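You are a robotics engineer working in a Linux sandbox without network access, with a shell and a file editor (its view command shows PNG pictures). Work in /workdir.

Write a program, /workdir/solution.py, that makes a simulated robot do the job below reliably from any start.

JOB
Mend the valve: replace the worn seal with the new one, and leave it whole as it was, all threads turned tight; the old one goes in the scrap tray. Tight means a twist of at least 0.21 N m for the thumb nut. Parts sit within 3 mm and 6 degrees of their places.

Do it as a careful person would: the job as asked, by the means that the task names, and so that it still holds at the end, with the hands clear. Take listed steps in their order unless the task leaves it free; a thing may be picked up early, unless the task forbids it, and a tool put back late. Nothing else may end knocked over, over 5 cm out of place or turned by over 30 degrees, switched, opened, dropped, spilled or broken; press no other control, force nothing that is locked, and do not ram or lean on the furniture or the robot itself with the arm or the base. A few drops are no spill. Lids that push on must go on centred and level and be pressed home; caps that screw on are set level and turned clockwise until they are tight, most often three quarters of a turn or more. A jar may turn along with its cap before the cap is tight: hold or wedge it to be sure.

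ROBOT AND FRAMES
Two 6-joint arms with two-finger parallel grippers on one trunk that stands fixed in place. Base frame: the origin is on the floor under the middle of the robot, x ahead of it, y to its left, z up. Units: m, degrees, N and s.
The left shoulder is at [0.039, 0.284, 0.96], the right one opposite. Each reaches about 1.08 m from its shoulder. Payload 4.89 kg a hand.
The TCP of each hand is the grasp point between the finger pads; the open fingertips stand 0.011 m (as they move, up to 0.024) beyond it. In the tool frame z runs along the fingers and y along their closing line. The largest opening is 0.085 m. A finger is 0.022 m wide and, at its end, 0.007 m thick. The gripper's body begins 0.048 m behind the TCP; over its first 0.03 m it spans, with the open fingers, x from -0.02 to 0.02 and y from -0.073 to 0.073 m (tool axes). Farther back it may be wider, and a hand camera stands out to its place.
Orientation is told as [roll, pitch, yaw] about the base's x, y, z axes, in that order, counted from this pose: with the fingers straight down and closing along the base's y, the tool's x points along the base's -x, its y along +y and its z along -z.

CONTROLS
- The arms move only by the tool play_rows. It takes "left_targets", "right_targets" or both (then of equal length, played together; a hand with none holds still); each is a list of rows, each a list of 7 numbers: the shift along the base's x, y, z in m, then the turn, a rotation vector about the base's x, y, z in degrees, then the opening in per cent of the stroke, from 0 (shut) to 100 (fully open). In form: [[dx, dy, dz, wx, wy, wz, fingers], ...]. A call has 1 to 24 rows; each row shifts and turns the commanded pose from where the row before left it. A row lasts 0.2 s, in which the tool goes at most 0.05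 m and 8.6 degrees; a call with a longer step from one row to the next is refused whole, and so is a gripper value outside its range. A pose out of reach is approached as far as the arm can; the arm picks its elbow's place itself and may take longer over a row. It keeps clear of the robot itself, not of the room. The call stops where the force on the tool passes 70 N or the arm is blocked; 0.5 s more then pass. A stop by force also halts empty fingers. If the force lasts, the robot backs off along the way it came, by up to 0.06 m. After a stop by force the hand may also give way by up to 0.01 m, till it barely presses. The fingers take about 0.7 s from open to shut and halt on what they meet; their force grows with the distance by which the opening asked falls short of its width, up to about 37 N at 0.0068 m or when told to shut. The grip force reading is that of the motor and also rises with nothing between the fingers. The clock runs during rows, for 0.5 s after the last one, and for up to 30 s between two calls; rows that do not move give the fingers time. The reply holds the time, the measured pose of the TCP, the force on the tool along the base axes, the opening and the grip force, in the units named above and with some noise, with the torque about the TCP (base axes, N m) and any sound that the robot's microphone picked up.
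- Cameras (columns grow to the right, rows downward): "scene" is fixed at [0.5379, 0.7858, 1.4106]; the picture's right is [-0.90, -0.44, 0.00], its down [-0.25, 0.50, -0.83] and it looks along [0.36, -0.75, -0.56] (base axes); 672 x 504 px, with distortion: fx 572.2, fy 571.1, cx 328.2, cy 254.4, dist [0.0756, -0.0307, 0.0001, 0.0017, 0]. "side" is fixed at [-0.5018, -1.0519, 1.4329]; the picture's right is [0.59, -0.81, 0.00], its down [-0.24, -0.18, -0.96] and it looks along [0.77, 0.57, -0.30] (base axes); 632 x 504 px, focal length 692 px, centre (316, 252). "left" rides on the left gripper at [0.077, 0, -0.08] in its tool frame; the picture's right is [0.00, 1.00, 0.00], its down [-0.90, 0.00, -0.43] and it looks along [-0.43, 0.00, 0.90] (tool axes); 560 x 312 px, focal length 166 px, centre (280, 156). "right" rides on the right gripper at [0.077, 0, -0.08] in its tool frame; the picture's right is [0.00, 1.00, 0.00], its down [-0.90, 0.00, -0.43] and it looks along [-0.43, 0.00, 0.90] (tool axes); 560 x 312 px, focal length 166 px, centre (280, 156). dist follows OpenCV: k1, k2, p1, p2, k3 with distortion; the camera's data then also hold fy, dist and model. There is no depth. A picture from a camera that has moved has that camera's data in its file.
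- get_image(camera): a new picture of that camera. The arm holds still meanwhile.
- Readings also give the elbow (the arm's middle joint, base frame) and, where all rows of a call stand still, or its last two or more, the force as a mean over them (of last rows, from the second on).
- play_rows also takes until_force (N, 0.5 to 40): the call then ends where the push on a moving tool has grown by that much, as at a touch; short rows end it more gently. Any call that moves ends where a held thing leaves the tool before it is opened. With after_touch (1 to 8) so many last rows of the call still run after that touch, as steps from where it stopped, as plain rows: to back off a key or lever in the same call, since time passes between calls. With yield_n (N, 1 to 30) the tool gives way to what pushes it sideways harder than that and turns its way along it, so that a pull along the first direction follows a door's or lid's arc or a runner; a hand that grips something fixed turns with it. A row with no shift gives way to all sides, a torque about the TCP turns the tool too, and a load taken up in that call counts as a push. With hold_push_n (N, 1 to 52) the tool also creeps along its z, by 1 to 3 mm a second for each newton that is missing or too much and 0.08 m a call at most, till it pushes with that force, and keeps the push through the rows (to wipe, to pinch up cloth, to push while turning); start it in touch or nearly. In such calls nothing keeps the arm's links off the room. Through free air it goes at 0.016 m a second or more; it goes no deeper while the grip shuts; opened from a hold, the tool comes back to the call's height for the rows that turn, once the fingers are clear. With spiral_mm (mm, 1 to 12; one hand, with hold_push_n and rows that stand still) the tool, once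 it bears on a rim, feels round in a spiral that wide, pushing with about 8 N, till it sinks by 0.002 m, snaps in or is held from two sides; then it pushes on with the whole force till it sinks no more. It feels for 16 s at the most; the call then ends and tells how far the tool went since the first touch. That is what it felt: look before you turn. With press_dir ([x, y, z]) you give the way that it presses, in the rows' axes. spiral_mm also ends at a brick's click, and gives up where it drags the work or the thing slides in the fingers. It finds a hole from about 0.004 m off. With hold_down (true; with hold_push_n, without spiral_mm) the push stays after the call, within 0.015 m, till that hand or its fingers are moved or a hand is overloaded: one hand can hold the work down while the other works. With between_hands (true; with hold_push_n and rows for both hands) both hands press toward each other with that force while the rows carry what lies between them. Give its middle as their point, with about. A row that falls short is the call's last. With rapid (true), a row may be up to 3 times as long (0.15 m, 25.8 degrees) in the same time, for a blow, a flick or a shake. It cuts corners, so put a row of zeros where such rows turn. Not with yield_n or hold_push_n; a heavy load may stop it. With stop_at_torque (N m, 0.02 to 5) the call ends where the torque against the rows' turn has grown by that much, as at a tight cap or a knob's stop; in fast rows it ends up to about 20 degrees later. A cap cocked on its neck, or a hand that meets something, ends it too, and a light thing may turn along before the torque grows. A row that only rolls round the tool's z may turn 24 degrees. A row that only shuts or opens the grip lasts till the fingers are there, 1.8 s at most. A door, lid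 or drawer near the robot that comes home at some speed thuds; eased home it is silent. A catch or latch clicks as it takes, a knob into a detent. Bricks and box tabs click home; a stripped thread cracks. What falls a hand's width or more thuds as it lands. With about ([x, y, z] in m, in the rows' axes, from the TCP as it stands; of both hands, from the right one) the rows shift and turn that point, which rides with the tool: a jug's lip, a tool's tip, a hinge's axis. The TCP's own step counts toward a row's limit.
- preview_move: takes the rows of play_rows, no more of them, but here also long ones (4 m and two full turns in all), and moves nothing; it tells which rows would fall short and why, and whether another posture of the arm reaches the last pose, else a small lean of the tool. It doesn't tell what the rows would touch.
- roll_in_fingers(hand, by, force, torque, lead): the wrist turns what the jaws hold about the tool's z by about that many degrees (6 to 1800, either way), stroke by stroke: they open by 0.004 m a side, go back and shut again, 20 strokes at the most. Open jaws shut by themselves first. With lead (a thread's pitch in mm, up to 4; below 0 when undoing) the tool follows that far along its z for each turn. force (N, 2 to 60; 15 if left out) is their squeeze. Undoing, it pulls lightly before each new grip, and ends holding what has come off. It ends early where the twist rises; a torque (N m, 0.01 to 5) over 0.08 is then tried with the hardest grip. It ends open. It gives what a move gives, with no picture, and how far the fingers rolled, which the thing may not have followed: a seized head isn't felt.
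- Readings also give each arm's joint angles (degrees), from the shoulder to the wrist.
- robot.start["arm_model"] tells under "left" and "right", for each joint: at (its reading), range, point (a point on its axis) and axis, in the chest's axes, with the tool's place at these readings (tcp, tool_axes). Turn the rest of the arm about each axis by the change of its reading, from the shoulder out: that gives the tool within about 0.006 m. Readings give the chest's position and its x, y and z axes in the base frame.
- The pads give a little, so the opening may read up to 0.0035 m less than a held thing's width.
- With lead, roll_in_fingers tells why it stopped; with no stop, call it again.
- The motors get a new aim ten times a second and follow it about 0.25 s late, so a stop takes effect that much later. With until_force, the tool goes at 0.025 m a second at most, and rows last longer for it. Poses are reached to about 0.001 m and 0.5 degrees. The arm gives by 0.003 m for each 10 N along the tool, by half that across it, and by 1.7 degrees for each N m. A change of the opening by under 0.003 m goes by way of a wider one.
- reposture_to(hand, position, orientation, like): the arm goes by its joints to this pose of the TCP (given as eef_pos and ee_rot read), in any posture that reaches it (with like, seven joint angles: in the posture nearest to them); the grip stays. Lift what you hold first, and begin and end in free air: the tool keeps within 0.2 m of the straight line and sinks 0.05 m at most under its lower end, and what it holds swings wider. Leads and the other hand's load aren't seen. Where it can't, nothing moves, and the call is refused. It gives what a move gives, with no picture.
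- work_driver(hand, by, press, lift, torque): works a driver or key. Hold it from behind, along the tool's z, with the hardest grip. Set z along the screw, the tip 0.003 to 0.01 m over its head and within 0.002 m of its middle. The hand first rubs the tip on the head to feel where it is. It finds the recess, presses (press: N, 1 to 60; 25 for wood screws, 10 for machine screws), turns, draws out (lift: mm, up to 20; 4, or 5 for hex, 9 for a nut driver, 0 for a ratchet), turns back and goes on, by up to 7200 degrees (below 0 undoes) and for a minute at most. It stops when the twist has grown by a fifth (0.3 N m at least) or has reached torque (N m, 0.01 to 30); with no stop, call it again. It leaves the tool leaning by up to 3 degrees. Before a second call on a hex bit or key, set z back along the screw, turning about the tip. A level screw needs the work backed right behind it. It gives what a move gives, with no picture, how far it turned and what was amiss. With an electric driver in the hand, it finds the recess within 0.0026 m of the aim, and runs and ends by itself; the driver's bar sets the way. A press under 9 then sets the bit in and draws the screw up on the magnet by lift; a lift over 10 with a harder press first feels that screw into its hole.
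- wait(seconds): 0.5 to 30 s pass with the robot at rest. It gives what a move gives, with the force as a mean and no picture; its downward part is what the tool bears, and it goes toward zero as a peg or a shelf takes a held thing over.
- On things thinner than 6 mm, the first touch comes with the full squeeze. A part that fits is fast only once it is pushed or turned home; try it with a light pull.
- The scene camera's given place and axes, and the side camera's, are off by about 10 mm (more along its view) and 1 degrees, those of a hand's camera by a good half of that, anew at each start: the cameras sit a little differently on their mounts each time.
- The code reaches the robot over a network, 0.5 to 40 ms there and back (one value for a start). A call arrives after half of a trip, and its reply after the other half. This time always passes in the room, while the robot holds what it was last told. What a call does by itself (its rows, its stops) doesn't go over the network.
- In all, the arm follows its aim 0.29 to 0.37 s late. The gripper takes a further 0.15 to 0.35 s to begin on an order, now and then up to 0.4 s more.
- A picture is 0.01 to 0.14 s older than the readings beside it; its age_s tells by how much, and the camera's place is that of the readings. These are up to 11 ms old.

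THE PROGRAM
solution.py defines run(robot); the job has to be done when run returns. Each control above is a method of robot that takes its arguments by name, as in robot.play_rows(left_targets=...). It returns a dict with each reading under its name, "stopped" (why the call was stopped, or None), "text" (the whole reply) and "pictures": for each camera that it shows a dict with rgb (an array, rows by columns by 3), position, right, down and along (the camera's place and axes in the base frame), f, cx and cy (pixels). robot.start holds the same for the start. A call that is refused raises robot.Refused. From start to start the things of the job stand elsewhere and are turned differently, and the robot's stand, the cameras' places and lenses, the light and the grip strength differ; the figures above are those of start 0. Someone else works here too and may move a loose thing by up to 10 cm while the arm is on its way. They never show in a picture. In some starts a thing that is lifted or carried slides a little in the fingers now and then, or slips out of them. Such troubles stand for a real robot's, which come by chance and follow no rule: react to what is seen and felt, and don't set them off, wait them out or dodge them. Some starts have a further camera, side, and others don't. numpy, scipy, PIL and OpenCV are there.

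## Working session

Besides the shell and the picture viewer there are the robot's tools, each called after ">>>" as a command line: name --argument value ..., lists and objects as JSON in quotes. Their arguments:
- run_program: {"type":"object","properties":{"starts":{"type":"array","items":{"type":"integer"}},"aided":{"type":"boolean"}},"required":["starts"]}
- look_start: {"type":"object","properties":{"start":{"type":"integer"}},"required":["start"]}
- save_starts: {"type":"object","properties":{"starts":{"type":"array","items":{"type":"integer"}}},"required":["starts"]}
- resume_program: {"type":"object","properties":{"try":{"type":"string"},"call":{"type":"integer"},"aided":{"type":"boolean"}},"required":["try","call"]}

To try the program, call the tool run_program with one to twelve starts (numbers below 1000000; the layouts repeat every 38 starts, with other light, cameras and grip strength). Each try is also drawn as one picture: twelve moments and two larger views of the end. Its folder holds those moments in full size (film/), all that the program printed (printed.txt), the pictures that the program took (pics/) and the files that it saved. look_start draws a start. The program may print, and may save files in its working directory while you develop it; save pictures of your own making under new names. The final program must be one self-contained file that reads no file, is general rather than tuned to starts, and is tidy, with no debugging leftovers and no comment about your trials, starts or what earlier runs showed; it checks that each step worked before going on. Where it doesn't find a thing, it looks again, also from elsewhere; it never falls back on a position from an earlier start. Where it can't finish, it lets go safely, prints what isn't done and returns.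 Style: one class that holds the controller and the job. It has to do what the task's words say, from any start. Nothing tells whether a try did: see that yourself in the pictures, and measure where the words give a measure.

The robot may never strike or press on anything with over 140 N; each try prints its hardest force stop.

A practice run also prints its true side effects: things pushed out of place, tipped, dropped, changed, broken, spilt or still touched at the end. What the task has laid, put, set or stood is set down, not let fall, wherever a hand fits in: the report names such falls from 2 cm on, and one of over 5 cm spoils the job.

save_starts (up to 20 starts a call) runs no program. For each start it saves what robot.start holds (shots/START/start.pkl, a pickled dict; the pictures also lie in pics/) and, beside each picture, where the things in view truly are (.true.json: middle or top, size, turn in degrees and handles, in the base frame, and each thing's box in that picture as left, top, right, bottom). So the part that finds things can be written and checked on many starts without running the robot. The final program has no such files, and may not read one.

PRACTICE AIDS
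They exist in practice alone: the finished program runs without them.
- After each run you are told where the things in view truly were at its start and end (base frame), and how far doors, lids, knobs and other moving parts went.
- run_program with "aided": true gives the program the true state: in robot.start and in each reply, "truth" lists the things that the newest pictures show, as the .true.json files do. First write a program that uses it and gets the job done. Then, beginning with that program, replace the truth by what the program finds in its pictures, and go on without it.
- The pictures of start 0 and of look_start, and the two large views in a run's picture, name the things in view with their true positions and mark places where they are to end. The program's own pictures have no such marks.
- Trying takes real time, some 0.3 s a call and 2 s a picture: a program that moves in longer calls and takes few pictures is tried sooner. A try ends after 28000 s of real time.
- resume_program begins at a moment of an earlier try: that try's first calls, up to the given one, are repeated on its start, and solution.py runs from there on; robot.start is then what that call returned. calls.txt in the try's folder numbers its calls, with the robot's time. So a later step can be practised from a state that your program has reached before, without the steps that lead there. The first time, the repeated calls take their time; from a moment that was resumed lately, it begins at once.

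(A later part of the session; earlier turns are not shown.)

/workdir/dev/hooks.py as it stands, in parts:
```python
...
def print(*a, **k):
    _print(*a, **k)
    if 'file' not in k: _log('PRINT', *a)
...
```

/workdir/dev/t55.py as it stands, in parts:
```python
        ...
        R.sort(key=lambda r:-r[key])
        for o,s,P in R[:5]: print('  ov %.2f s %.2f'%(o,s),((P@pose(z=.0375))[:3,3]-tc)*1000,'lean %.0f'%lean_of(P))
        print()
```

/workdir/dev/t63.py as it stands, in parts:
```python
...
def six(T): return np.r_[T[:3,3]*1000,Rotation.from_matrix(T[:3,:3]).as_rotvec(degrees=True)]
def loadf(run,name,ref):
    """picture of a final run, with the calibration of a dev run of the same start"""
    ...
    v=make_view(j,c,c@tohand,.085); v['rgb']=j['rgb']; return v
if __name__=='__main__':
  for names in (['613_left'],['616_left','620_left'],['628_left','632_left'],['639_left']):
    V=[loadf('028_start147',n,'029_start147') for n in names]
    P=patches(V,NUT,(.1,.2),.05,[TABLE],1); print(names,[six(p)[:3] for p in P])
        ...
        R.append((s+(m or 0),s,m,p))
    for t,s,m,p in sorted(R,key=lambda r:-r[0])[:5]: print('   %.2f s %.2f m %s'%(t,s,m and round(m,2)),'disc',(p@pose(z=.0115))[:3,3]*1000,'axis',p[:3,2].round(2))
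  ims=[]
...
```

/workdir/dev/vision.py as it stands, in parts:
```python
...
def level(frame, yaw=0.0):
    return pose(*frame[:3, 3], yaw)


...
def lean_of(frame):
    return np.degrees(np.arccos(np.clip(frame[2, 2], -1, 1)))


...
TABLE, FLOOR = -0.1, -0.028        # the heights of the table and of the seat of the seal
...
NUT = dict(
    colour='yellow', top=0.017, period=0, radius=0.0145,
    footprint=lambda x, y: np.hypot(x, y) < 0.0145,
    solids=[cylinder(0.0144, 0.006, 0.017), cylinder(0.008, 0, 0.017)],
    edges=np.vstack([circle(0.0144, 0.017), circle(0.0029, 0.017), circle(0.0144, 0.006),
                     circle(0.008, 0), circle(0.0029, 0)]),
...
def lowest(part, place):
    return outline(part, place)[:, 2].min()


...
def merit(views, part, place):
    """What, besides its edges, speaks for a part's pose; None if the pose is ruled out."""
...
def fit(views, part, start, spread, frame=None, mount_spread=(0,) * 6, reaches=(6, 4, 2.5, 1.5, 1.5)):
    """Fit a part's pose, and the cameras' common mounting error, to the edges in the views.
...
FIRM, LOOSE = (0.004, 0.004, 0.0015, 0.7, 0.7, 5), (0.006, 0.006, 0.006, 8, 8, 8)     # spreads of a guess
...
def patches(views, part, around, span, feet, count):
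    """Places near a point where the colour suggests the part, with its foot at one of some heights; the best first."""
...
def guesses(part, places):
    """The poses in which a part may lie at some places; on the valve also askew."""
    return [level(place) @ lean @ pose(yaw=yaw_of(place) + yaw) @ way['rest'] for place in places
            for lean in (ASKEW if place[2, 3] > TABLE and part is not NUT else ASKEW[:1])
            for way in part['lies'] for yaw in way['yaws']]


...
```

View /workdir/v1.png

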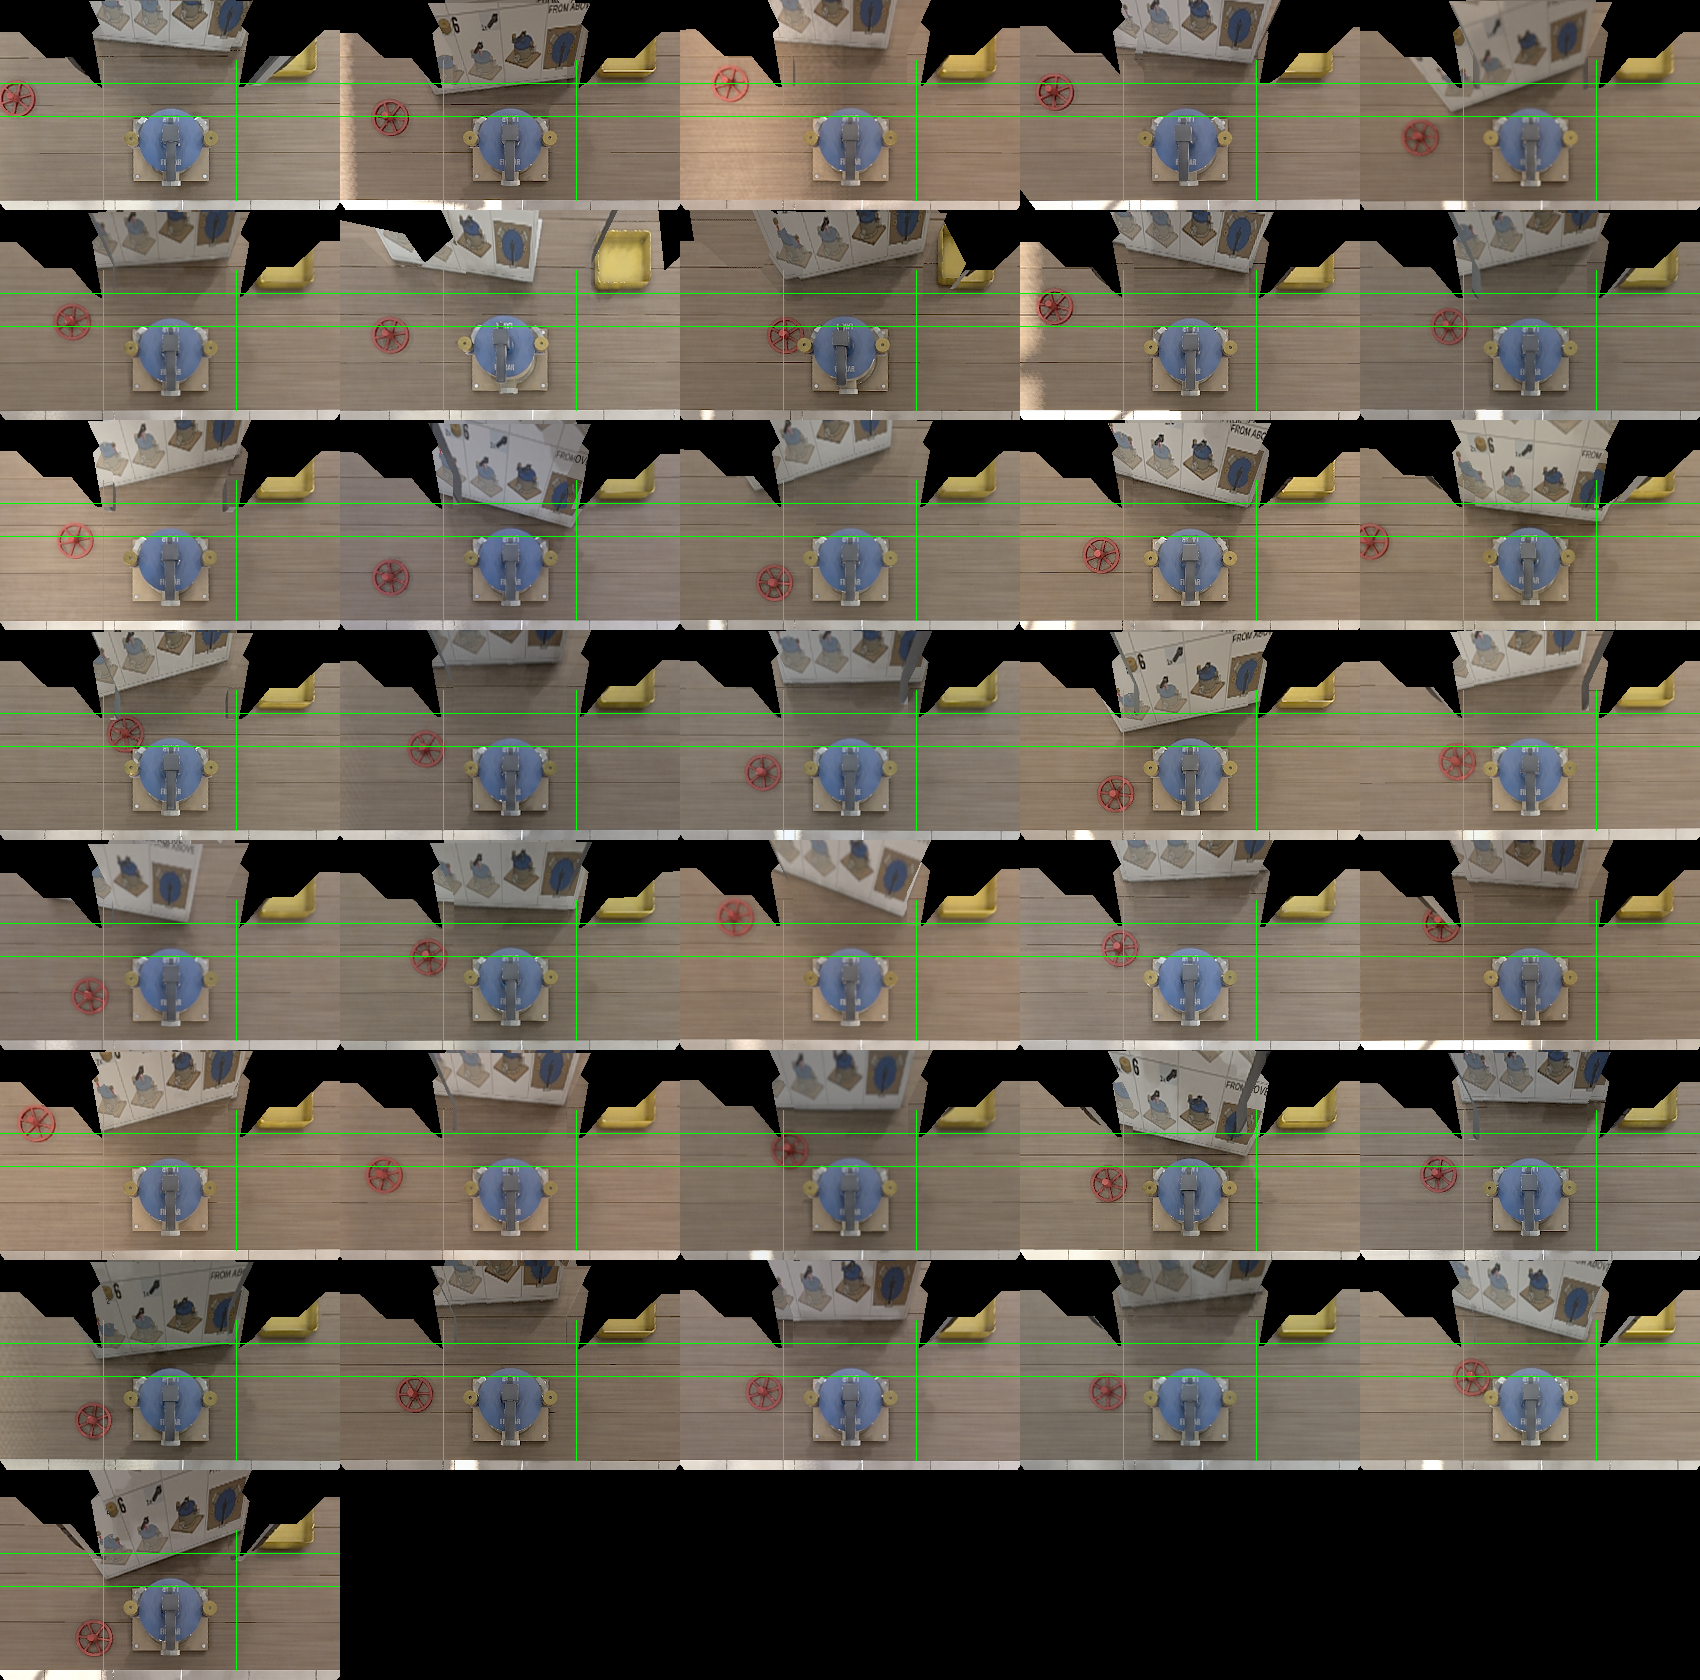

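```bash
cd /workdir
cat > dev/t65.py <<'EOF'
exec(open('/workdir/dev/t63.py').read().split("if __name__")[0])
for names in (['583_left','587_left'],['662_left','666_left'],['678_right','682_right']):
    V=[loadf('028_start147',n,'029_start147') for n in names]
    P=patches(V,NUT,(.1,.2) if names[0][0]=='6' else (.02,.2),.05,[TABLE],1); print(names,[six(p)[:3] for p in P])
    R=[]
    for g in guesses(NUT,P):
        p,_,s=fit(V,NUT,g,LOOSE,frame=level(g)); m=merit(V,NUT,p)
        R.append((s+(m or 0),s,m,p))
    for t,s,m,p in sorted(R,key=lambda r:-r[0])[:3]: print('   %.2f s %.2f m %s'%(t,s,m and round(m,2)),'foot',p[:3,3]*1000,'lean %.0f'%lean_of(p),'lowest %.1f'%(lowest(NUT,p)*1000))
EOF
python dev/t65.py
```

```text
['583_left', '587_left'] [array([   4. ,  204.8, -100. ])]
   2.53 s 0.82 m 1.71 foot [  7.  204.6 -84.5] lean 179 lowest -101.7
   2.41 s 0.68 m 1.73 foot [   7.   204.8 -106.7] lean 1 lowest -106.8
   1.97 s 0.59 m 1.38 foot [ 14.7 209.5 -89.1] lean 85 lowest -102.9
['662_left', '666_left'] [array([  92.,  200., -100.])]
   2.38 s 0.78 m 1.59 foot [ 99.3 199.7 -83.8] lean 178 lowest -101.3
   2.37 s 0.78 m 1.59 foot [  99.8  199.4 -106.5] lean 2 lowest -106.7
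   2.16 s 0.62 m 1.54 foot [107.4 195.9 -91. ] lean 93 lowest -106.2
['678_right', '682_right'] [array([  94.4,  200. , -100. ])]
   2.06 s 0.90 m 1.17 foot [100.2 199.7 -83.7] lean 179 lowest -100.8
   2.04 s 0.87 m 1.17 foot [  99.9  199.6 -106.4] lean 1 lowest -106.5
   1.73 s 0.66 m 1.07 foot [ 97.3 188.3 -91. ] lean 93 lowest -106.2
```

```bash
cd /workdir && cat build.sh && wc -l dev/vision.py dev/control.py && cat dev/control.py
```

```text
#!/bin/bash
cd /workdir
if [ "$1" = final ]; then cat dev/vision.py dev/control.py > solution.py
elif [ "$1" = test ]; then cat dev/vision.py dev/control.py dev/hooks.py dev/drops.py > solution.py
else cat dev/vision.py dev/control.py dev/hooks.py > solution.py; fi
python -m py_compile solution.py && wc -l solution.py
  625 dev/vision.py
  809 dev/control.py
 1434 total


# ---------------------------------------------------------------- the job

STROKE = 0.085                  # the gripper's full opening
OUTWARD = {'left': 1, 'right': -1}
SHOULDER = {side: pose(0.039, 0.284 * sign) for side, sign in OUTWARD.items()}      # in the base frame
REST = {side: pose(0.5, 0.45 * sign, 1.15) for side, sign in OUTWARD.items()}       # likewise
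WORKPLACE = pose(0.7, 0, 0.85)                                                      # likewise: the middle of the search
TRIES = 6

HOVER = 0.075                   # the hand looks at a part from this far behind its grip
CRUISE = 0.11                   # the empty hand travels at this height
AISLE = 0.05                    # and on the near side of this x, clear of the instruction card
GATE = 0.21                     # beyond this y, a hand that is low over the table is clear of the valve
GAPE = 0.02                     # the fingers open this much wider than the part
STEEPEST = 66                   # the hand leans no more than this
CALIBRATION_VIEWS = [pose(z=0.2), pose(z=0.125, yaw=80), pose(0.06, z=0.12), pose(z=0.125, yaw=-80),
                     pose(z=0.13, pitch=-28), pose(z=0.14, roll=25), pose(z=0.14, roll=-25)]

# Small shifts and turns that are tried one after the other where a part catches.
NUDGES = [pose()] + [pose(size * x, size * y, 0, size * yaw) for size in (1, -1, 2, -2)
                     for x, y, yaw in np.diag([0.0012, 0.0012, 1.2])]

PITCH = 0.001                   # of the studs' thread
THREAD = 0.0062                 # a nut rises this far before it is free
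SWING = 280                     # the wrist's turn in one stroke
TIGHT, TIGHT_ENOUGH = 0.31, 0.25    # N m: the twist aimed at, and the least accepted when the fingers slip first
NUT_GRIP, STEM_GRIP = (part['lies'][0]['grips'][0] for part in (NUT, ROTOR))

# home: the part's place in the valve; entry: how far above it the part first meets another;
# parking: where it best waits on the table, as x and the distance sideways.
ITEMS = {
    'handle': dict(part=HANDLE, home=pose(z=0.0333, pitch=-2), entry=0.019, parking=(0.06, 0.28)),
    'left nut': dict(part=NUT, home=pose(y=STUD_OFFSET, z=0.009), entry=0.014, parking=(0.1, 0.2)),
    'right nut': dict(part=NUT, home=pose(y=-STUD_OFFSET, z=0.009), entry=0.014, parking=(0.1, 0.2)),
    'cover': dict(part=COVER, home=pose(), entry=0.052, parking=(0, 0.5)),
    'rotor': dict(part=ROTOR, home=pose(z=-0.023), entry=0.023, parking=(0, 0.32)),
    'worn seal': dict(part=WORN_SEAL, home=pose(z=-0.028), entry=0.028, parking=(0.04, 0.3)),
    'new seal': dict(part=NEW_SEAL, home=pose(z=-0.028), entry=0.028, parking=(0, 0.3))}


class ValveMender:
    """Moves the arms, looks through their cameras and does the job. A step that fails raises RuntimeError."""

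    def __init__(self, robot):
        self.robot = robot
        self.reading = robot.start
        self.side = 'left'                                      # the hand at work
        self.fingers = {side: STROKE for side in OUTWARD}       # the openings last asked for
        self.valve = {side: WORKPLACE for side in OUTWARD}      # the valve in the base frame, as each hand measures it
        self.mount = {side: inv(self.hand(side)) @ self.local(camera_of(robot.start['pictures'][side]))
                      for side in OUTWARD}                      # each hand's camera in the hand's frame
        self.gripped = None                                     # the width of what the fingers last closed on
        self.tray = None
        # place: where it was last known to be; sure: whether it should still lie so; tipped: whether the fingers
        # have felt that it is not upright; held: its pose in the hand.
        self.items = {name: dict(item, name=name, place=None, sure=True, tipped=False, held=None)
                      for name, item in ITEMS.items()}

    # ------------------------------------------------------------ arms

    def local(self, frame):
        """A pose in the base frame, told in the valve's."""
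        return inv(self.valve[self.side]) @ frame

    def hand(self, side=None):
        side = side or self.side
        roll, pitch, yaw = self.reading[side + '_ee_rot']
        return self.local(pose(*self.reading[side + '_eef_pos'], yaw, pitch, roll))

    def opening(self):
        return self.reading[self.side + '_opening']

    def torque(self):
        """The twist that resists a clockwise turn of the hand."""
        return self.reading[self.side + '_torque'][2]

    def bearing(self, frame):
        """The direction from the shoulder to a pose, which is the middle of the wrist's range of yaw there."""
        x, y = (frame - self.local(SHOULDER[self.side]))[:2, 3]
        return np.degrees(np.arctan2(y, x))

    def wrist(self, frame):
        """How far the hand, in a pose, is turned from the middle of its range."""
        return wrap(yaw_of(frame) - self.bearing(frame))

    def rows(self, steps):
        axes, percent = self.valve[self.side][:3, :3], 100 * self.fingers[self.side] / STROKE
        return [[*map(float, [*axes @ step[:3], *axes @ step[3:], percent])] for step in steps]

    def play(self, steps, **options):
        """Play steps made of a shift and a rotation vector; returns why they were stopped, if they were."""
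        for first in range(0, len(steps), 24):
            targets = {self.side + '_targets': self.rows(steps[first:first + 24])}
            self.reading = self.robot.play_rows(**targets, **options)
            if self.reading['stopped']:
                break
        return self.reading['stopped']

    def way(self, start, end, step=0.04, turn=7.5):
        """Steps along the straight line between two poses, with the wrist turning the way that it can."""
        yaws = [self.bearing(frame) + self.wrist(frame) for frame in (start, end)]
        leans = Rotation.from_matrix([(pose(yaw=-yaw) @ frame)[:3, :3] for yaw, frame in zip(yaws, (start, end))])
        lean = (leans[1] * leans[0].inv()).as_rotvec(degrees=True)
        shift, swing = end[:3, 3] - start[:3, 3], yaws[1] - yaws[0]
        count = int(max(norm(shift) / step, (norm(lean) + abs(swing)) / turn)) + 1
        turns = [Rotation.from_euler('z', yaws[0] + swing * share, degrees=True)
                 * Rotation.from_rotvec(lean * share, degrees=True) * leans[0]
                 for share in np.linspace(0, 1, count + 1)]
        return [[*shift / count, *(after * before.inv()).as_rotvec(degrees=True)]
                for before, after in zip(turns, turns[1:])]

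    def feel(self, target, force, step=0.003):
        """Go slowly toward a pose; tells whether the hand met something on the way."""
        stopped = self.play(self.way(self.hand(), target, step), until_force=force)
        self.check_hold()
        return bool(stopped)

    def move(self, target):
        stopped = self.play(self.way(self.hand(), target))
        self.check_hold()
        if stopped:
            raise RuntimeError(f'the {self.side} hand was stopped ({stopped})')

    def settle(self, target):
        """Go to a pose, and correct what the arm leaves over."""
        for _ in range(3):
            if np.abs(self.hand() - target)[:3, 3].max() < 0.0007 and angle_between(self.hand(), target) < 0.9:
                return
            self.move(target)
        if distance(self.hand(), target) > 0.003:
            raise RuntimeError(f'the {self.side} hand does not get to its place')

    def travel(self, target, height=CRUISE):
        """Go up to a height, along the aisle, and down to a pose."""
        here = self.hand()
        if sideways(here, target) > 0.04 or angle_between(here, target) > 20:
            in_aisle = abs(here - target)[1, 3] > 0.1
            for end, near in zip((here, here, target, target), (False, in_aisle, in_aisle, False)):
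                corner = end.copy()
                corner[0, 3], corner[2, 3] = min(end[0, 3], AISLE) if near else end[0, 3], max(end[2, 3], height)
                if distance(self.hand(), corner) > 0.004 or angle_between(self.hand(), corner) > 10:
                    self.move(corner)
        if distance(self.hand(), target) > 0.002 or angle_between(self.hand(), target) > 1:
            self.move(target)

    def gape(self, opening):
        if self.fingers[self.side] != opening:
            self.fingers[self.side] = opening
            self.play([np.zeros(6)])

    def holds(self):
        """Whether the fingers still have what they closed on; slack fingers are given time to close."""
        if self.reading[self.side + '_grasp_force'] < 15:
            self.play([np.zeros(6)] * 3)
        return abs(self.opening() - self.gripped) < 0.004

    def check_hold(self):
        for item in self.items.values():
            if item['held'] is not None and not self.holds():
                raise RuntimeError(f"the {item['name']} has slipped out of the fingers")

    def reaches(self, target):
        """Whether the hand gets to a pose, coming along its fingers, with some reach to spare."""
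        angle = np.radians(self.bearing(target))
        behind = pose(0.012 * np.cos(angle), 0.012 * np.sin(angle)) @ target @ pose(z=0.1)
        steps = self.way(self.hand(), behind, 0.5, 30) + [[*-0.1 * target[:3, 2], 0, 0, 0]]
        text = self.robot.preview_move(**{self.side + '_targets': self.rows(steps)})['text']
        return 'fall short' not in text

    def withdraw(self):
        """Take the hand at work up and out of the way."""
        rest = self.local(REST[self.side])
        if distance(self.hand(), rest) > 0.02:
            self.travel(rest)

    def use(self, side):
        if side != self.side:
            self.withdraw()
            self.side = side

    # ------------------------------------------------------------ seeing

    def look(self):
        picture = self.robot.get_image(camera=self.side)['pictures'][self.side]
        return make_view(picture, self.hand() @ self.mount[self.side], self.hand(), self.opening())

    def look_from(self, viewpoint):
        self.travel(viewpoint)
        self.gape(STROKE)
        return self.look()

    @staticmethod
    def valve_in(view, around, yaws, least):
        """The closed valve's pose as one view shows it near a pose, or None."""
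        found = [candidate for rise in np.arange(-0.06, 0.061, 0.015)
                 for candidate in candidates([view], CLOSED_VALVE, raised(level(around), rise), 0.1)]
        fits = [fit([view], CLOSED_VALVE, place @ pose(yaw=yaw), (0.01, 0.01, 0.015, 0, 0, 6))
                for place in ranked(found)[:4] for yaw in yaws]
        place, _, support = max(fits, key=lambda result: result[2], default=(None, None, 0))
        return place if support > least else None

    def find_valve(self):
        """Find the valve's blue cover in all cameras at once, then look at it from straight above."""
        views = []
        for name, picture in self.robot.start['pictures'].items():
            camera = self.local(camera_of(picture))
            if name != 'side':
                hand = camera @ inv(self.mount[name]) if name in OUTWARD else None
                views.append(make_view(picture, camera, hand, STROKE))
        self.use('right')
        for viewpoint in (None, pose(-0.05, -0.25, 0.4), pose(-0.05, 0.1, 0.4)):
            if viewpoint is not None:
                views.append(self.look_from(viewpoint))
            found = [candidate for height in np.arange(-0.25, 0.2, 0.02)
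                     for candidate in candidates(views, CLOSED_VALVE, pose(z=height), 0.4)]
            if found:
                rough = ranked(found)[0]
                self.move(raised(rough, 0.24))
                views.append(self.look())
                valve = self.valve_in(views[-1], rough, range(-80, 81, 10), 0.62)
                if valve is not None:
                    self.valve = {side: WORKPLACE @ valve for side in OUTWARD}
                    return
        raise RuntimeError('the valve is not to be seen')

    def calibrate(self, side):
        """Measure the valve's pose and the way a hand's camera really sits, from several sides and slants."""
        self.use(side)
        views, sightings = [], []
        for viewpoint in CALIBRATION_VIEWS:
            view = self.look_from(viewpoint)
            seen = self.valve_in(view, pose(), [0], 0.55)
            if seen is not None:
                views.append(view)
                sightings.append(seen[:3, 3])
        if len(views) < len(CALIBRATION_VIEWS) - 2:
            raise RuntimeError(f'the {side} camera does not show the valve clearly')
        equations = np.vstack([np.hstack([np.eye(3), -view['camera'][:3, :3]]) for view in views])
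        centre, offset = np.split(np.linalg.lstsq(equations, np.concatenate(sightings), rcond=None)[0], 2)
        for view in views:
            view['camera'] = view['camera'] @ pose(*offset)
        valve, error, support = fit(views, CLOSED_VALVE, pose(*centre), (0.01, 0.01, 0.01, 0, 0, 5),
                                    mount_spread=(0.01, 0.01, 0.01, 1, 1, 1))
        if support < 0.58 or norm(offset) > 0.04:
            raise RuntimeError(f'the views of the {side} camera disagree')
        self.valve[side], self.mount[side] = self.valve[side] @ valve, self.mount[side] @ pose(*offset) @ error

    def calibrate_both(self):
        for side in (self.side, other(self.side)):
            self.calibrate(side)
        if distance(*self.valve.values()) > 0.004:
            raise RuntimeError('the two hands disagree about the place of the valve')

    def survey(self):
        """Look over the table for the scrap tray and the new seal, and share the parts out between the hands."""
        seal = self.items['new seal']
        for x, y, z in ((0.03, 0.33, 0.2), (-0.03, 0.45, 0.15), (0.03, 0.2, 0.15), (-0.05, 0.33, 0.3)):
            for side in (self.side, other(self.side)):
                if self.tray is None or seal['place'] is None:
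                    self.use(side)
                    view = self.look_from(pose(x, y * OUTWARD[side], z))
                    if self.tray is None:
                        self.tray = best_on_table(view, TRAY, 0.35)
                    if seal['place'] is None:
                        seal['place'] = best_on_table(view, NEW_SEAL, 0.3)
        if self.tray is None or seal['place'] is None:
            raise RuntimeError('the scrap tray or the new seal is not to be seen')
        for item in self.items.values():
            if item is not seal:
                item['place'] = item['home']
            beside = seal['place'] if item['name'] in ('new seal', 'handle') else self.tray
< truncated lines 284-517 >
...    self.settle(grasp)
        self.close_on(item, width)
        item['tipped'] = part is HANDLE and not at_home and 0.023 < self.opening() < 0.0268     # the hub's height
        if item['tipped']:
            self.gape(width + GAPE)
            self.back_off()
            raise RuntimeError('the handle lies on its side')
        item['held'] = held
        lifted = raised(grasp, item['entry'] + 0.005 if at_home else 0.012)
        if self.feel(lifted, 20, 0.005) or distance(self.hand(), lifted) > 0.005:
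            item['held'] = None
            raise RuntimeError(f"the {item['name']} did not come away with the hand")
        return end

    def carry(self, item, goal):
        """Take the held item to a pose, no higher than it has to be over the valve and over the table."""
        part, to_hand = item['part'], inv(item['held'])
        stops = [self.hand() @ item['held'], goal]
        points = np.vstack([outline(thing['part'], thing['place']) for thing in self.others(item)])
        off_path = cKDTree(np.linspace(stops[0][:2, 3], goal[:2, 3], 30)).query(points[:, :2])[0]
        low = points[norm(points[:, :2], axis=1) > 0.11, 2].max(initial=TABLE + 0.025) + 0.018
        high = points[off_path < part['radius'] + 0.05, 2].max(initial=STUD_TOP) + 0.018
        turning_over = stops[0][2, :3] @ goal[2, :3] < 0.9
        beside = [stop[1, 3] for stop in stops if abs(stop[1, 3]) > GATE]
        if len(beside) == 1 and not turning_over:
            stops.insert(1, stood(part, goal, pose(0, np.sign(beside[0]) * GATE, low)))
        for start, end in zip(stops, stops[1:]):
            over_valve = min(abs(start[1, 3]), abs(end[1, 3])) < GATE - 0.001 or start[1, 3] * end[1, 3] < 0
            hang = max((stop @ to_hand)[2, 3] - lowest(part, stop) for stop in (start, end))
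            self.travel(end @ to_hand, (high if over_valve or turning_over else low) + hang)

    def release(self, item):
        """Let go and draw the hand back; a hand that leans opens as far as the table lets it."""
        hand = self.hand()
        item['sure'] = upright(item['part'], item['place']) and lean_of(hand @ item['held']) < 15
        item['place'], item['held'] = hand @ item['held'], None
        rooms = [room for room in (0.005, GAPE, 2 * GAPE) if self.clear(item, hand, self.opening() + room)]
        self.gape(self.opening() + (max(rooms, default=0.005) if lean_of(hand) > 48 else GAPE))
        self.back_off()

    def back_off(self):
        self.play([[*self.hand()[:3, 2] * step, 0, 0, 0] for step in (0.004, 0.007, 0.01, 0.014, 0.018, 0.022)])

    def set_down(self, item, goal):
        """Lower the item until it stands on the table or in the tray, and let go."""
        self.carry(item, raised(goal, 0.04))
        if upright(item['part'], item['place']) and lean_of(goal) < 15:
            self.measure_hold(item)
        target = goal @ inv(item['held'])
        under, over = (0.008, 0.006) if lean_of(goal) < 15 else (0.06, 0.02)    # what is turned over may swing
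        if not self.feel(raised(target, 2 * over), 4, 0.005) and not self.feel(raised(target, -under), 3):
            raise RuntimeError(f"the {item['name']} does not come to stand")
        if (self.hand() - target)[2, 3] > over:
            raise RuntimeError(f"something is in the way of the {item['name']}")
        for hand in laying_down(item['part'], self.hand() @ item['held'], self.hand()):
            self.feel(hand, 15, 0.005)
        self.release(item)

    def lower(self, target):
        """Feel down toward a pose, giving way sideways, until the item bears on something; returns the height left."""
        before, short = np.inf, (self.hand() - target)[2, 3]
        while before - short > 0.001:
            self.feel(raised(target, max(short - 0.005, -0.004)), 4, 0.002)
            push = self.valve[self.side][:3, :2].T @ self.reading[self.side + '_force']
            if norm(push) > 2:
                target = pose(*0.0007 * push / norm(push)) @ target
            before, short = short, (self.hand() - target)[2, 3]
        return short

    def work_in(self, item, target, guided):
        """Lower an item, feeling for the way in where it catches; tells whether it is in deep enough to be guided."""
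        short, nudges = self.lower(target), list(NUDGES)
        if short > guided and (item['part'] is NUT or item['part'] is HANDLE):      # with others it twists the seal
            self.play([np.zeros(6)] * 3, hold_push_n=6, press_dir=[0, 0, -1], spiral_mm=3)
            self.check_hold()
            short = (self.hand() - target)[2, 3]
        while short > guided and nudges:
            aim = nudges.pop(0) @ target
            self.move(raised(aim, short + 0.002))
            before, short = short, self.lower(aim)
            if before - short > 0.004:
                nudges = list(NUDGES)
        return short < guided and sideways(self.hand(), target) < 0.0055

    def insert(self, item, goal):
        """Lower the item into its place in the valve, and let go."""
        entry = item['entry'] + (item['home'] - goal)[2, 3]
        for _ in range(3):
            self.carry(item, raised(goal, entry + 0.014))
            self.measure_hold(item)
            target = goal @ inv(item['held'])
            self.settle(raised(target, entry + 0.003))
            if self.work_in(item, target, min(entry - 0.003, 0.012)):
                self.release(item)
                item['place'] = level(item['place']) @ pose(*-goal[:3, 3]) @ goal
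                return
            self.feel(raised(self.hand(), entry + 0.005 - (self.hand() - target)[2, 3]), 20, 0.005)
        raise RuntimeError(f"the {item['name']} does not go into its place")

    def recover(self):
        """Set down what a failed step has left in the hand, and open the fingers."""
        for item in self.items.values():
            if item['held'] is not None:
                if self.holds():
                    self.carry(item, stood(item['part'], self.hand() @ item['held'], raised(self.parking(item), 0.045)))
                item['place'], item['held'], item['sure'] = self.hand() @ item['held'], None, False
        if self.fingers[self.side] == 0:
            if self.opening() > 0.004:
                self.feel(raised(self.hand(), TABLE - self.hand()[2, 3]), 3)
            self.gape(self.opening() + GAPE)
            self.back_off()

    def bring(self, item, goal, put, arrived):
        """Move an item to its goal, first laying it better on the table if need be, until it is seen to be there."""
        self.use(item['side'])
        if (not item['sure'] or arrived(item['place'])) and arrived(self.find(item)):
            return
        for _ in range(TRIES):
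            end = self.pick(item, goal)
            (put if end is goal else self.set_down)(item, end)
            if arrived(self.find(item)):
                return
            if end is goal:
                break
        raise RuntimeError(f"the {item['name']} is not where it should be")

    # ------------------------------------------------------------ thumb nuts

    def over_nut(self, item, rise, yaw):
        """The hand's pose for gripping a nut that is so far up its stud."""
        return level(raised(item['home'], rise), yaw) @ inv(holding(NUT_GRIP))

    def wind_up(self, item, rise, way):
        """Turn the open hand back for a new stroke in the given direction, and grip the nut."""
        self.gape(NUT_GRIP['width'] + GAPE)
        turn = -way * SWING / 2 - self.wrist(self.hand())
        count = int(abs(turn) / 22) + 1
        self.play([[0, 0, 0, 0, 0, turn / count]] * count)
        self.settle(self.over_nut(item, rise, yaw_of(self.hand())))
        self.close_on(item, NUT_GRIP['width'])

    def room(self):
        """How far the hand can still turn clockwise in this stroke."""
        return self.wrist(self.hand()) + SWING / 2

    def turn_nut(self, angle, count, **options):
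        """Turn the gripped nut in equal rows, following its thread; anticlockwise counts as positive."""
        return self.play([[0, 0, PITCH * angle / count / 360, 0, 0, angle / count]] * count, **options)

    def reach_for_nut(self, item):
        """Bring the open fingers round a nut on its stud; returns how far up the nut is."""
        rise = np.clip((item['place'] - item['home'])[2, 3], 0, THREAD)
        grasp = self.over_nut(item, rise, 0)
        self.gape(NUT_GRIP['width'] + GAPE)
        self.travel(raised(grasp, HOVER))
        self.descend(item, grasp)
        return rise

    def unscrew(self, item):
        """Undo a nut stroke by stroke until it comes off at a light pull."""
        rise = self.reach_for_nut(item)
        for _ in range(16):
            self.wind_up(item, min(rise, THREAD), 1)
            self.turn_nut(SWING, 14)
            rise += PITCH * SWING / 360
            if rise > THREAD - 0.001:
                before, item['held'] = self.hand(), holding(NUT_GRIP)
                if not self.feel(raised(before, 0.004), 4, 0.001):
                    self.move(self.over_nut(item, THREAD + 0.004, 0))
                    if not self.feel(raised(self.hand(), 0.016), 6):
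                        return
                item['held'] = None
                self.move(before)
        self.gape(NUT_GRIP['width'] + GAPE)
        raise RuntimeError(f"the {item['name']} does not come off")

    def tighten(self, item, rise):
        """Turn the gripped nut on in small steps until it is tight, slips or runs free; returns the twist reached."""
        twists, reached = [], 0
        while reached < TIGHT and len(twists) < (30 if reached > 0.1 else 8):
            if self.room() < (0 if twists else 50):
                self.wind_up(item, rise, -1)
            self.turn_nut(-4, 1)
            twists.append(self.torque())
            reached = max(reached, sum(twists[-3:]) / 3)
        return reached

    def screw_down(self, item):
        """Run a nut down its stud, stroke by stroke, and tighten it; returns the twist reached."""
        rise = self.reach_for_nut(item)
        self.wind_up(item, rise, -1)
        seated, reached = rise < 0.0005, 0
        for _ in range(20):
            if seated:
                reached = self.tighten(item, rise)
                if reached > TIGHT_ENOUGH:
                    break
            if self.room() < 20:
                self.wind_up(item, rise, -1)
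            if rise > THREAD - 0.002:
                self.play([[0, 0, -0.0006, 0, 0, 0]])       # a light push starts the thread
            room = self.room()
            stopped = self.turn_nut(-room, int(room / (20 if rise > 0.0015 else 12)) + 1, stop_at_torque=0.12)
            seated = bool(stopped) or self.torque() > 0.12
            rise = max(rise - PITCH * (room - self.room()) / 360, 0)
        self.turn_nut(1, 1)
        self.gape(NUT_GRIP['width'] + GAPE)
        self.back_off()
        return reached

    # ------------------------------------------------------------ steps

    @staticmethod
    def sits(item, place, goal, tolerance):
        askew = lean_of(place) if item['part'] is ROTOR else angle_between(squared(item['part'], place), goal)
        return distance(place, goal) < tolerance and askew < 5

    def take_off(self, name):
        item = self.items[name]
        self.use(item['side'])
        self.bring(item, self.parking(item) @ item['part']['lies'][0]['rest'], self.set_down,
                   lambda place: upright(item['part'], place) and place[2, 3] < TABLE + 0.006)

    def scrap(self):
        def in_tray(place):
            return np.abs(inv(self.tray) @ place)[:3, 3].max() < 0.022

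        item = self.items['worn seal']
        self.use('left' if self.tray[1, 3] > 0 else 'right')
        self.find_tray()
        self.bring(item, level(self.tray) @ pose(-0.005, 0, 0.004), self.set_down, in_tray)
        self.find_tray()
        if not in_tray(item['place']):
            raise RuntimeError('the worn seal is not in the tray')

    def put_in(self, name):
        item = self.items[name]
        tolerance = 0.004 if name in ('handle', 'rotor') else 0.0025      # the rotor is loose until the cover is on
        self.bring(item, item['home'], self.insert, lambda place: self.sits(item, place, item['home'], tolerance))

    def straighten_rotor(self):
        """Turn the rotor so that its square end fits the handle."""
        rotor, held = self.items['rotor'], holding(STEM_GRIP)
        grasp = rotor['home'] @ inv(held)
        self.gape(STEM_GRIP['width'] + GAPE)
        self.travel(raised(grasp, HOVER))
        self.descend(rotor, grasp)
        self.pinch_stem(rotor['home'], held)
        self.settle(grasp)
        self.gape(STEM_GRIP['width'] + GAPE)
        self.back_off()

    def put_on_handle(self):
        handle = self.items['handle']
        self.use(handle['side'])
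        if not handle['sure']:
            self.find(handle)
        if handle['place'][2, 3] < 0:
            self.straighten_rotor()
        self.put_in('handle')

    def fasten(self, name):
        item = self.items[name]
        home = item['home']
        self.bring(item, raised(home, THREAD), self.insert, lambda place: (
            sideways(place, home) < 0.003 and self.sits(item, place, raised(home, THREAD / 2), 0.007)))
        self.use('left' if home[1, 3] > 0 else 'right')
        reached = self.screw_down(item)
        item['place'] = home
        if distance(self.find(item), home) > 0.002:
            self.take_off(name)
            raise RuntimeError(f'the {name} did not run down onto the cover')
        if reached < TIGHT_ENOUGH:
            raise RuntimeError(f'the {name} does not get tight')

    def attempt(self, step, *arguments):
        """Do a step, and do it anew when it fails; tells whether it is done."""
        for _ in range(TRIES):
            try:
                self.recover()
                step(*arguments)
                return True
            except (RuntimeError, self.robot.Refused) as trouble:
                print(f'Trouble: {trouble}.')
        return False

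    def work(self):
        steps = [('find the valve', self.find_valve), ('calibrate the cameras', self.calibrate_both),
                 ('find the scrap tray and the new seal', self.survey)]
        steps += [(f'take off the {name}', self.take_off, name)
                  for name in ('handle', 'right nut', 'left nut', 'cover', 'rotor')]
        steps += [('put the worn seal in the scrap tray', self.scrap)]
        steps += [(f'put in the {name}', self.put_in, name) for name in ('new seal', 'rotor', 'cover')]
        steps += [(f'screw down the {name}', self.fasten, name) for name in ('left nut', 'right nut')]
        steps += [('put on the handle', self.put_on_handle)]
        while steps and self.attempt(*steps[0][1:]):
            steps.pop(0)
        self.attempt(self.withdraw)
        print('Not done: ' + '; '.join(step[0] for step in steps) + '.' if steps else 'The valve is mended.')


def run(robot):
    ValveMender(robot).work()
```

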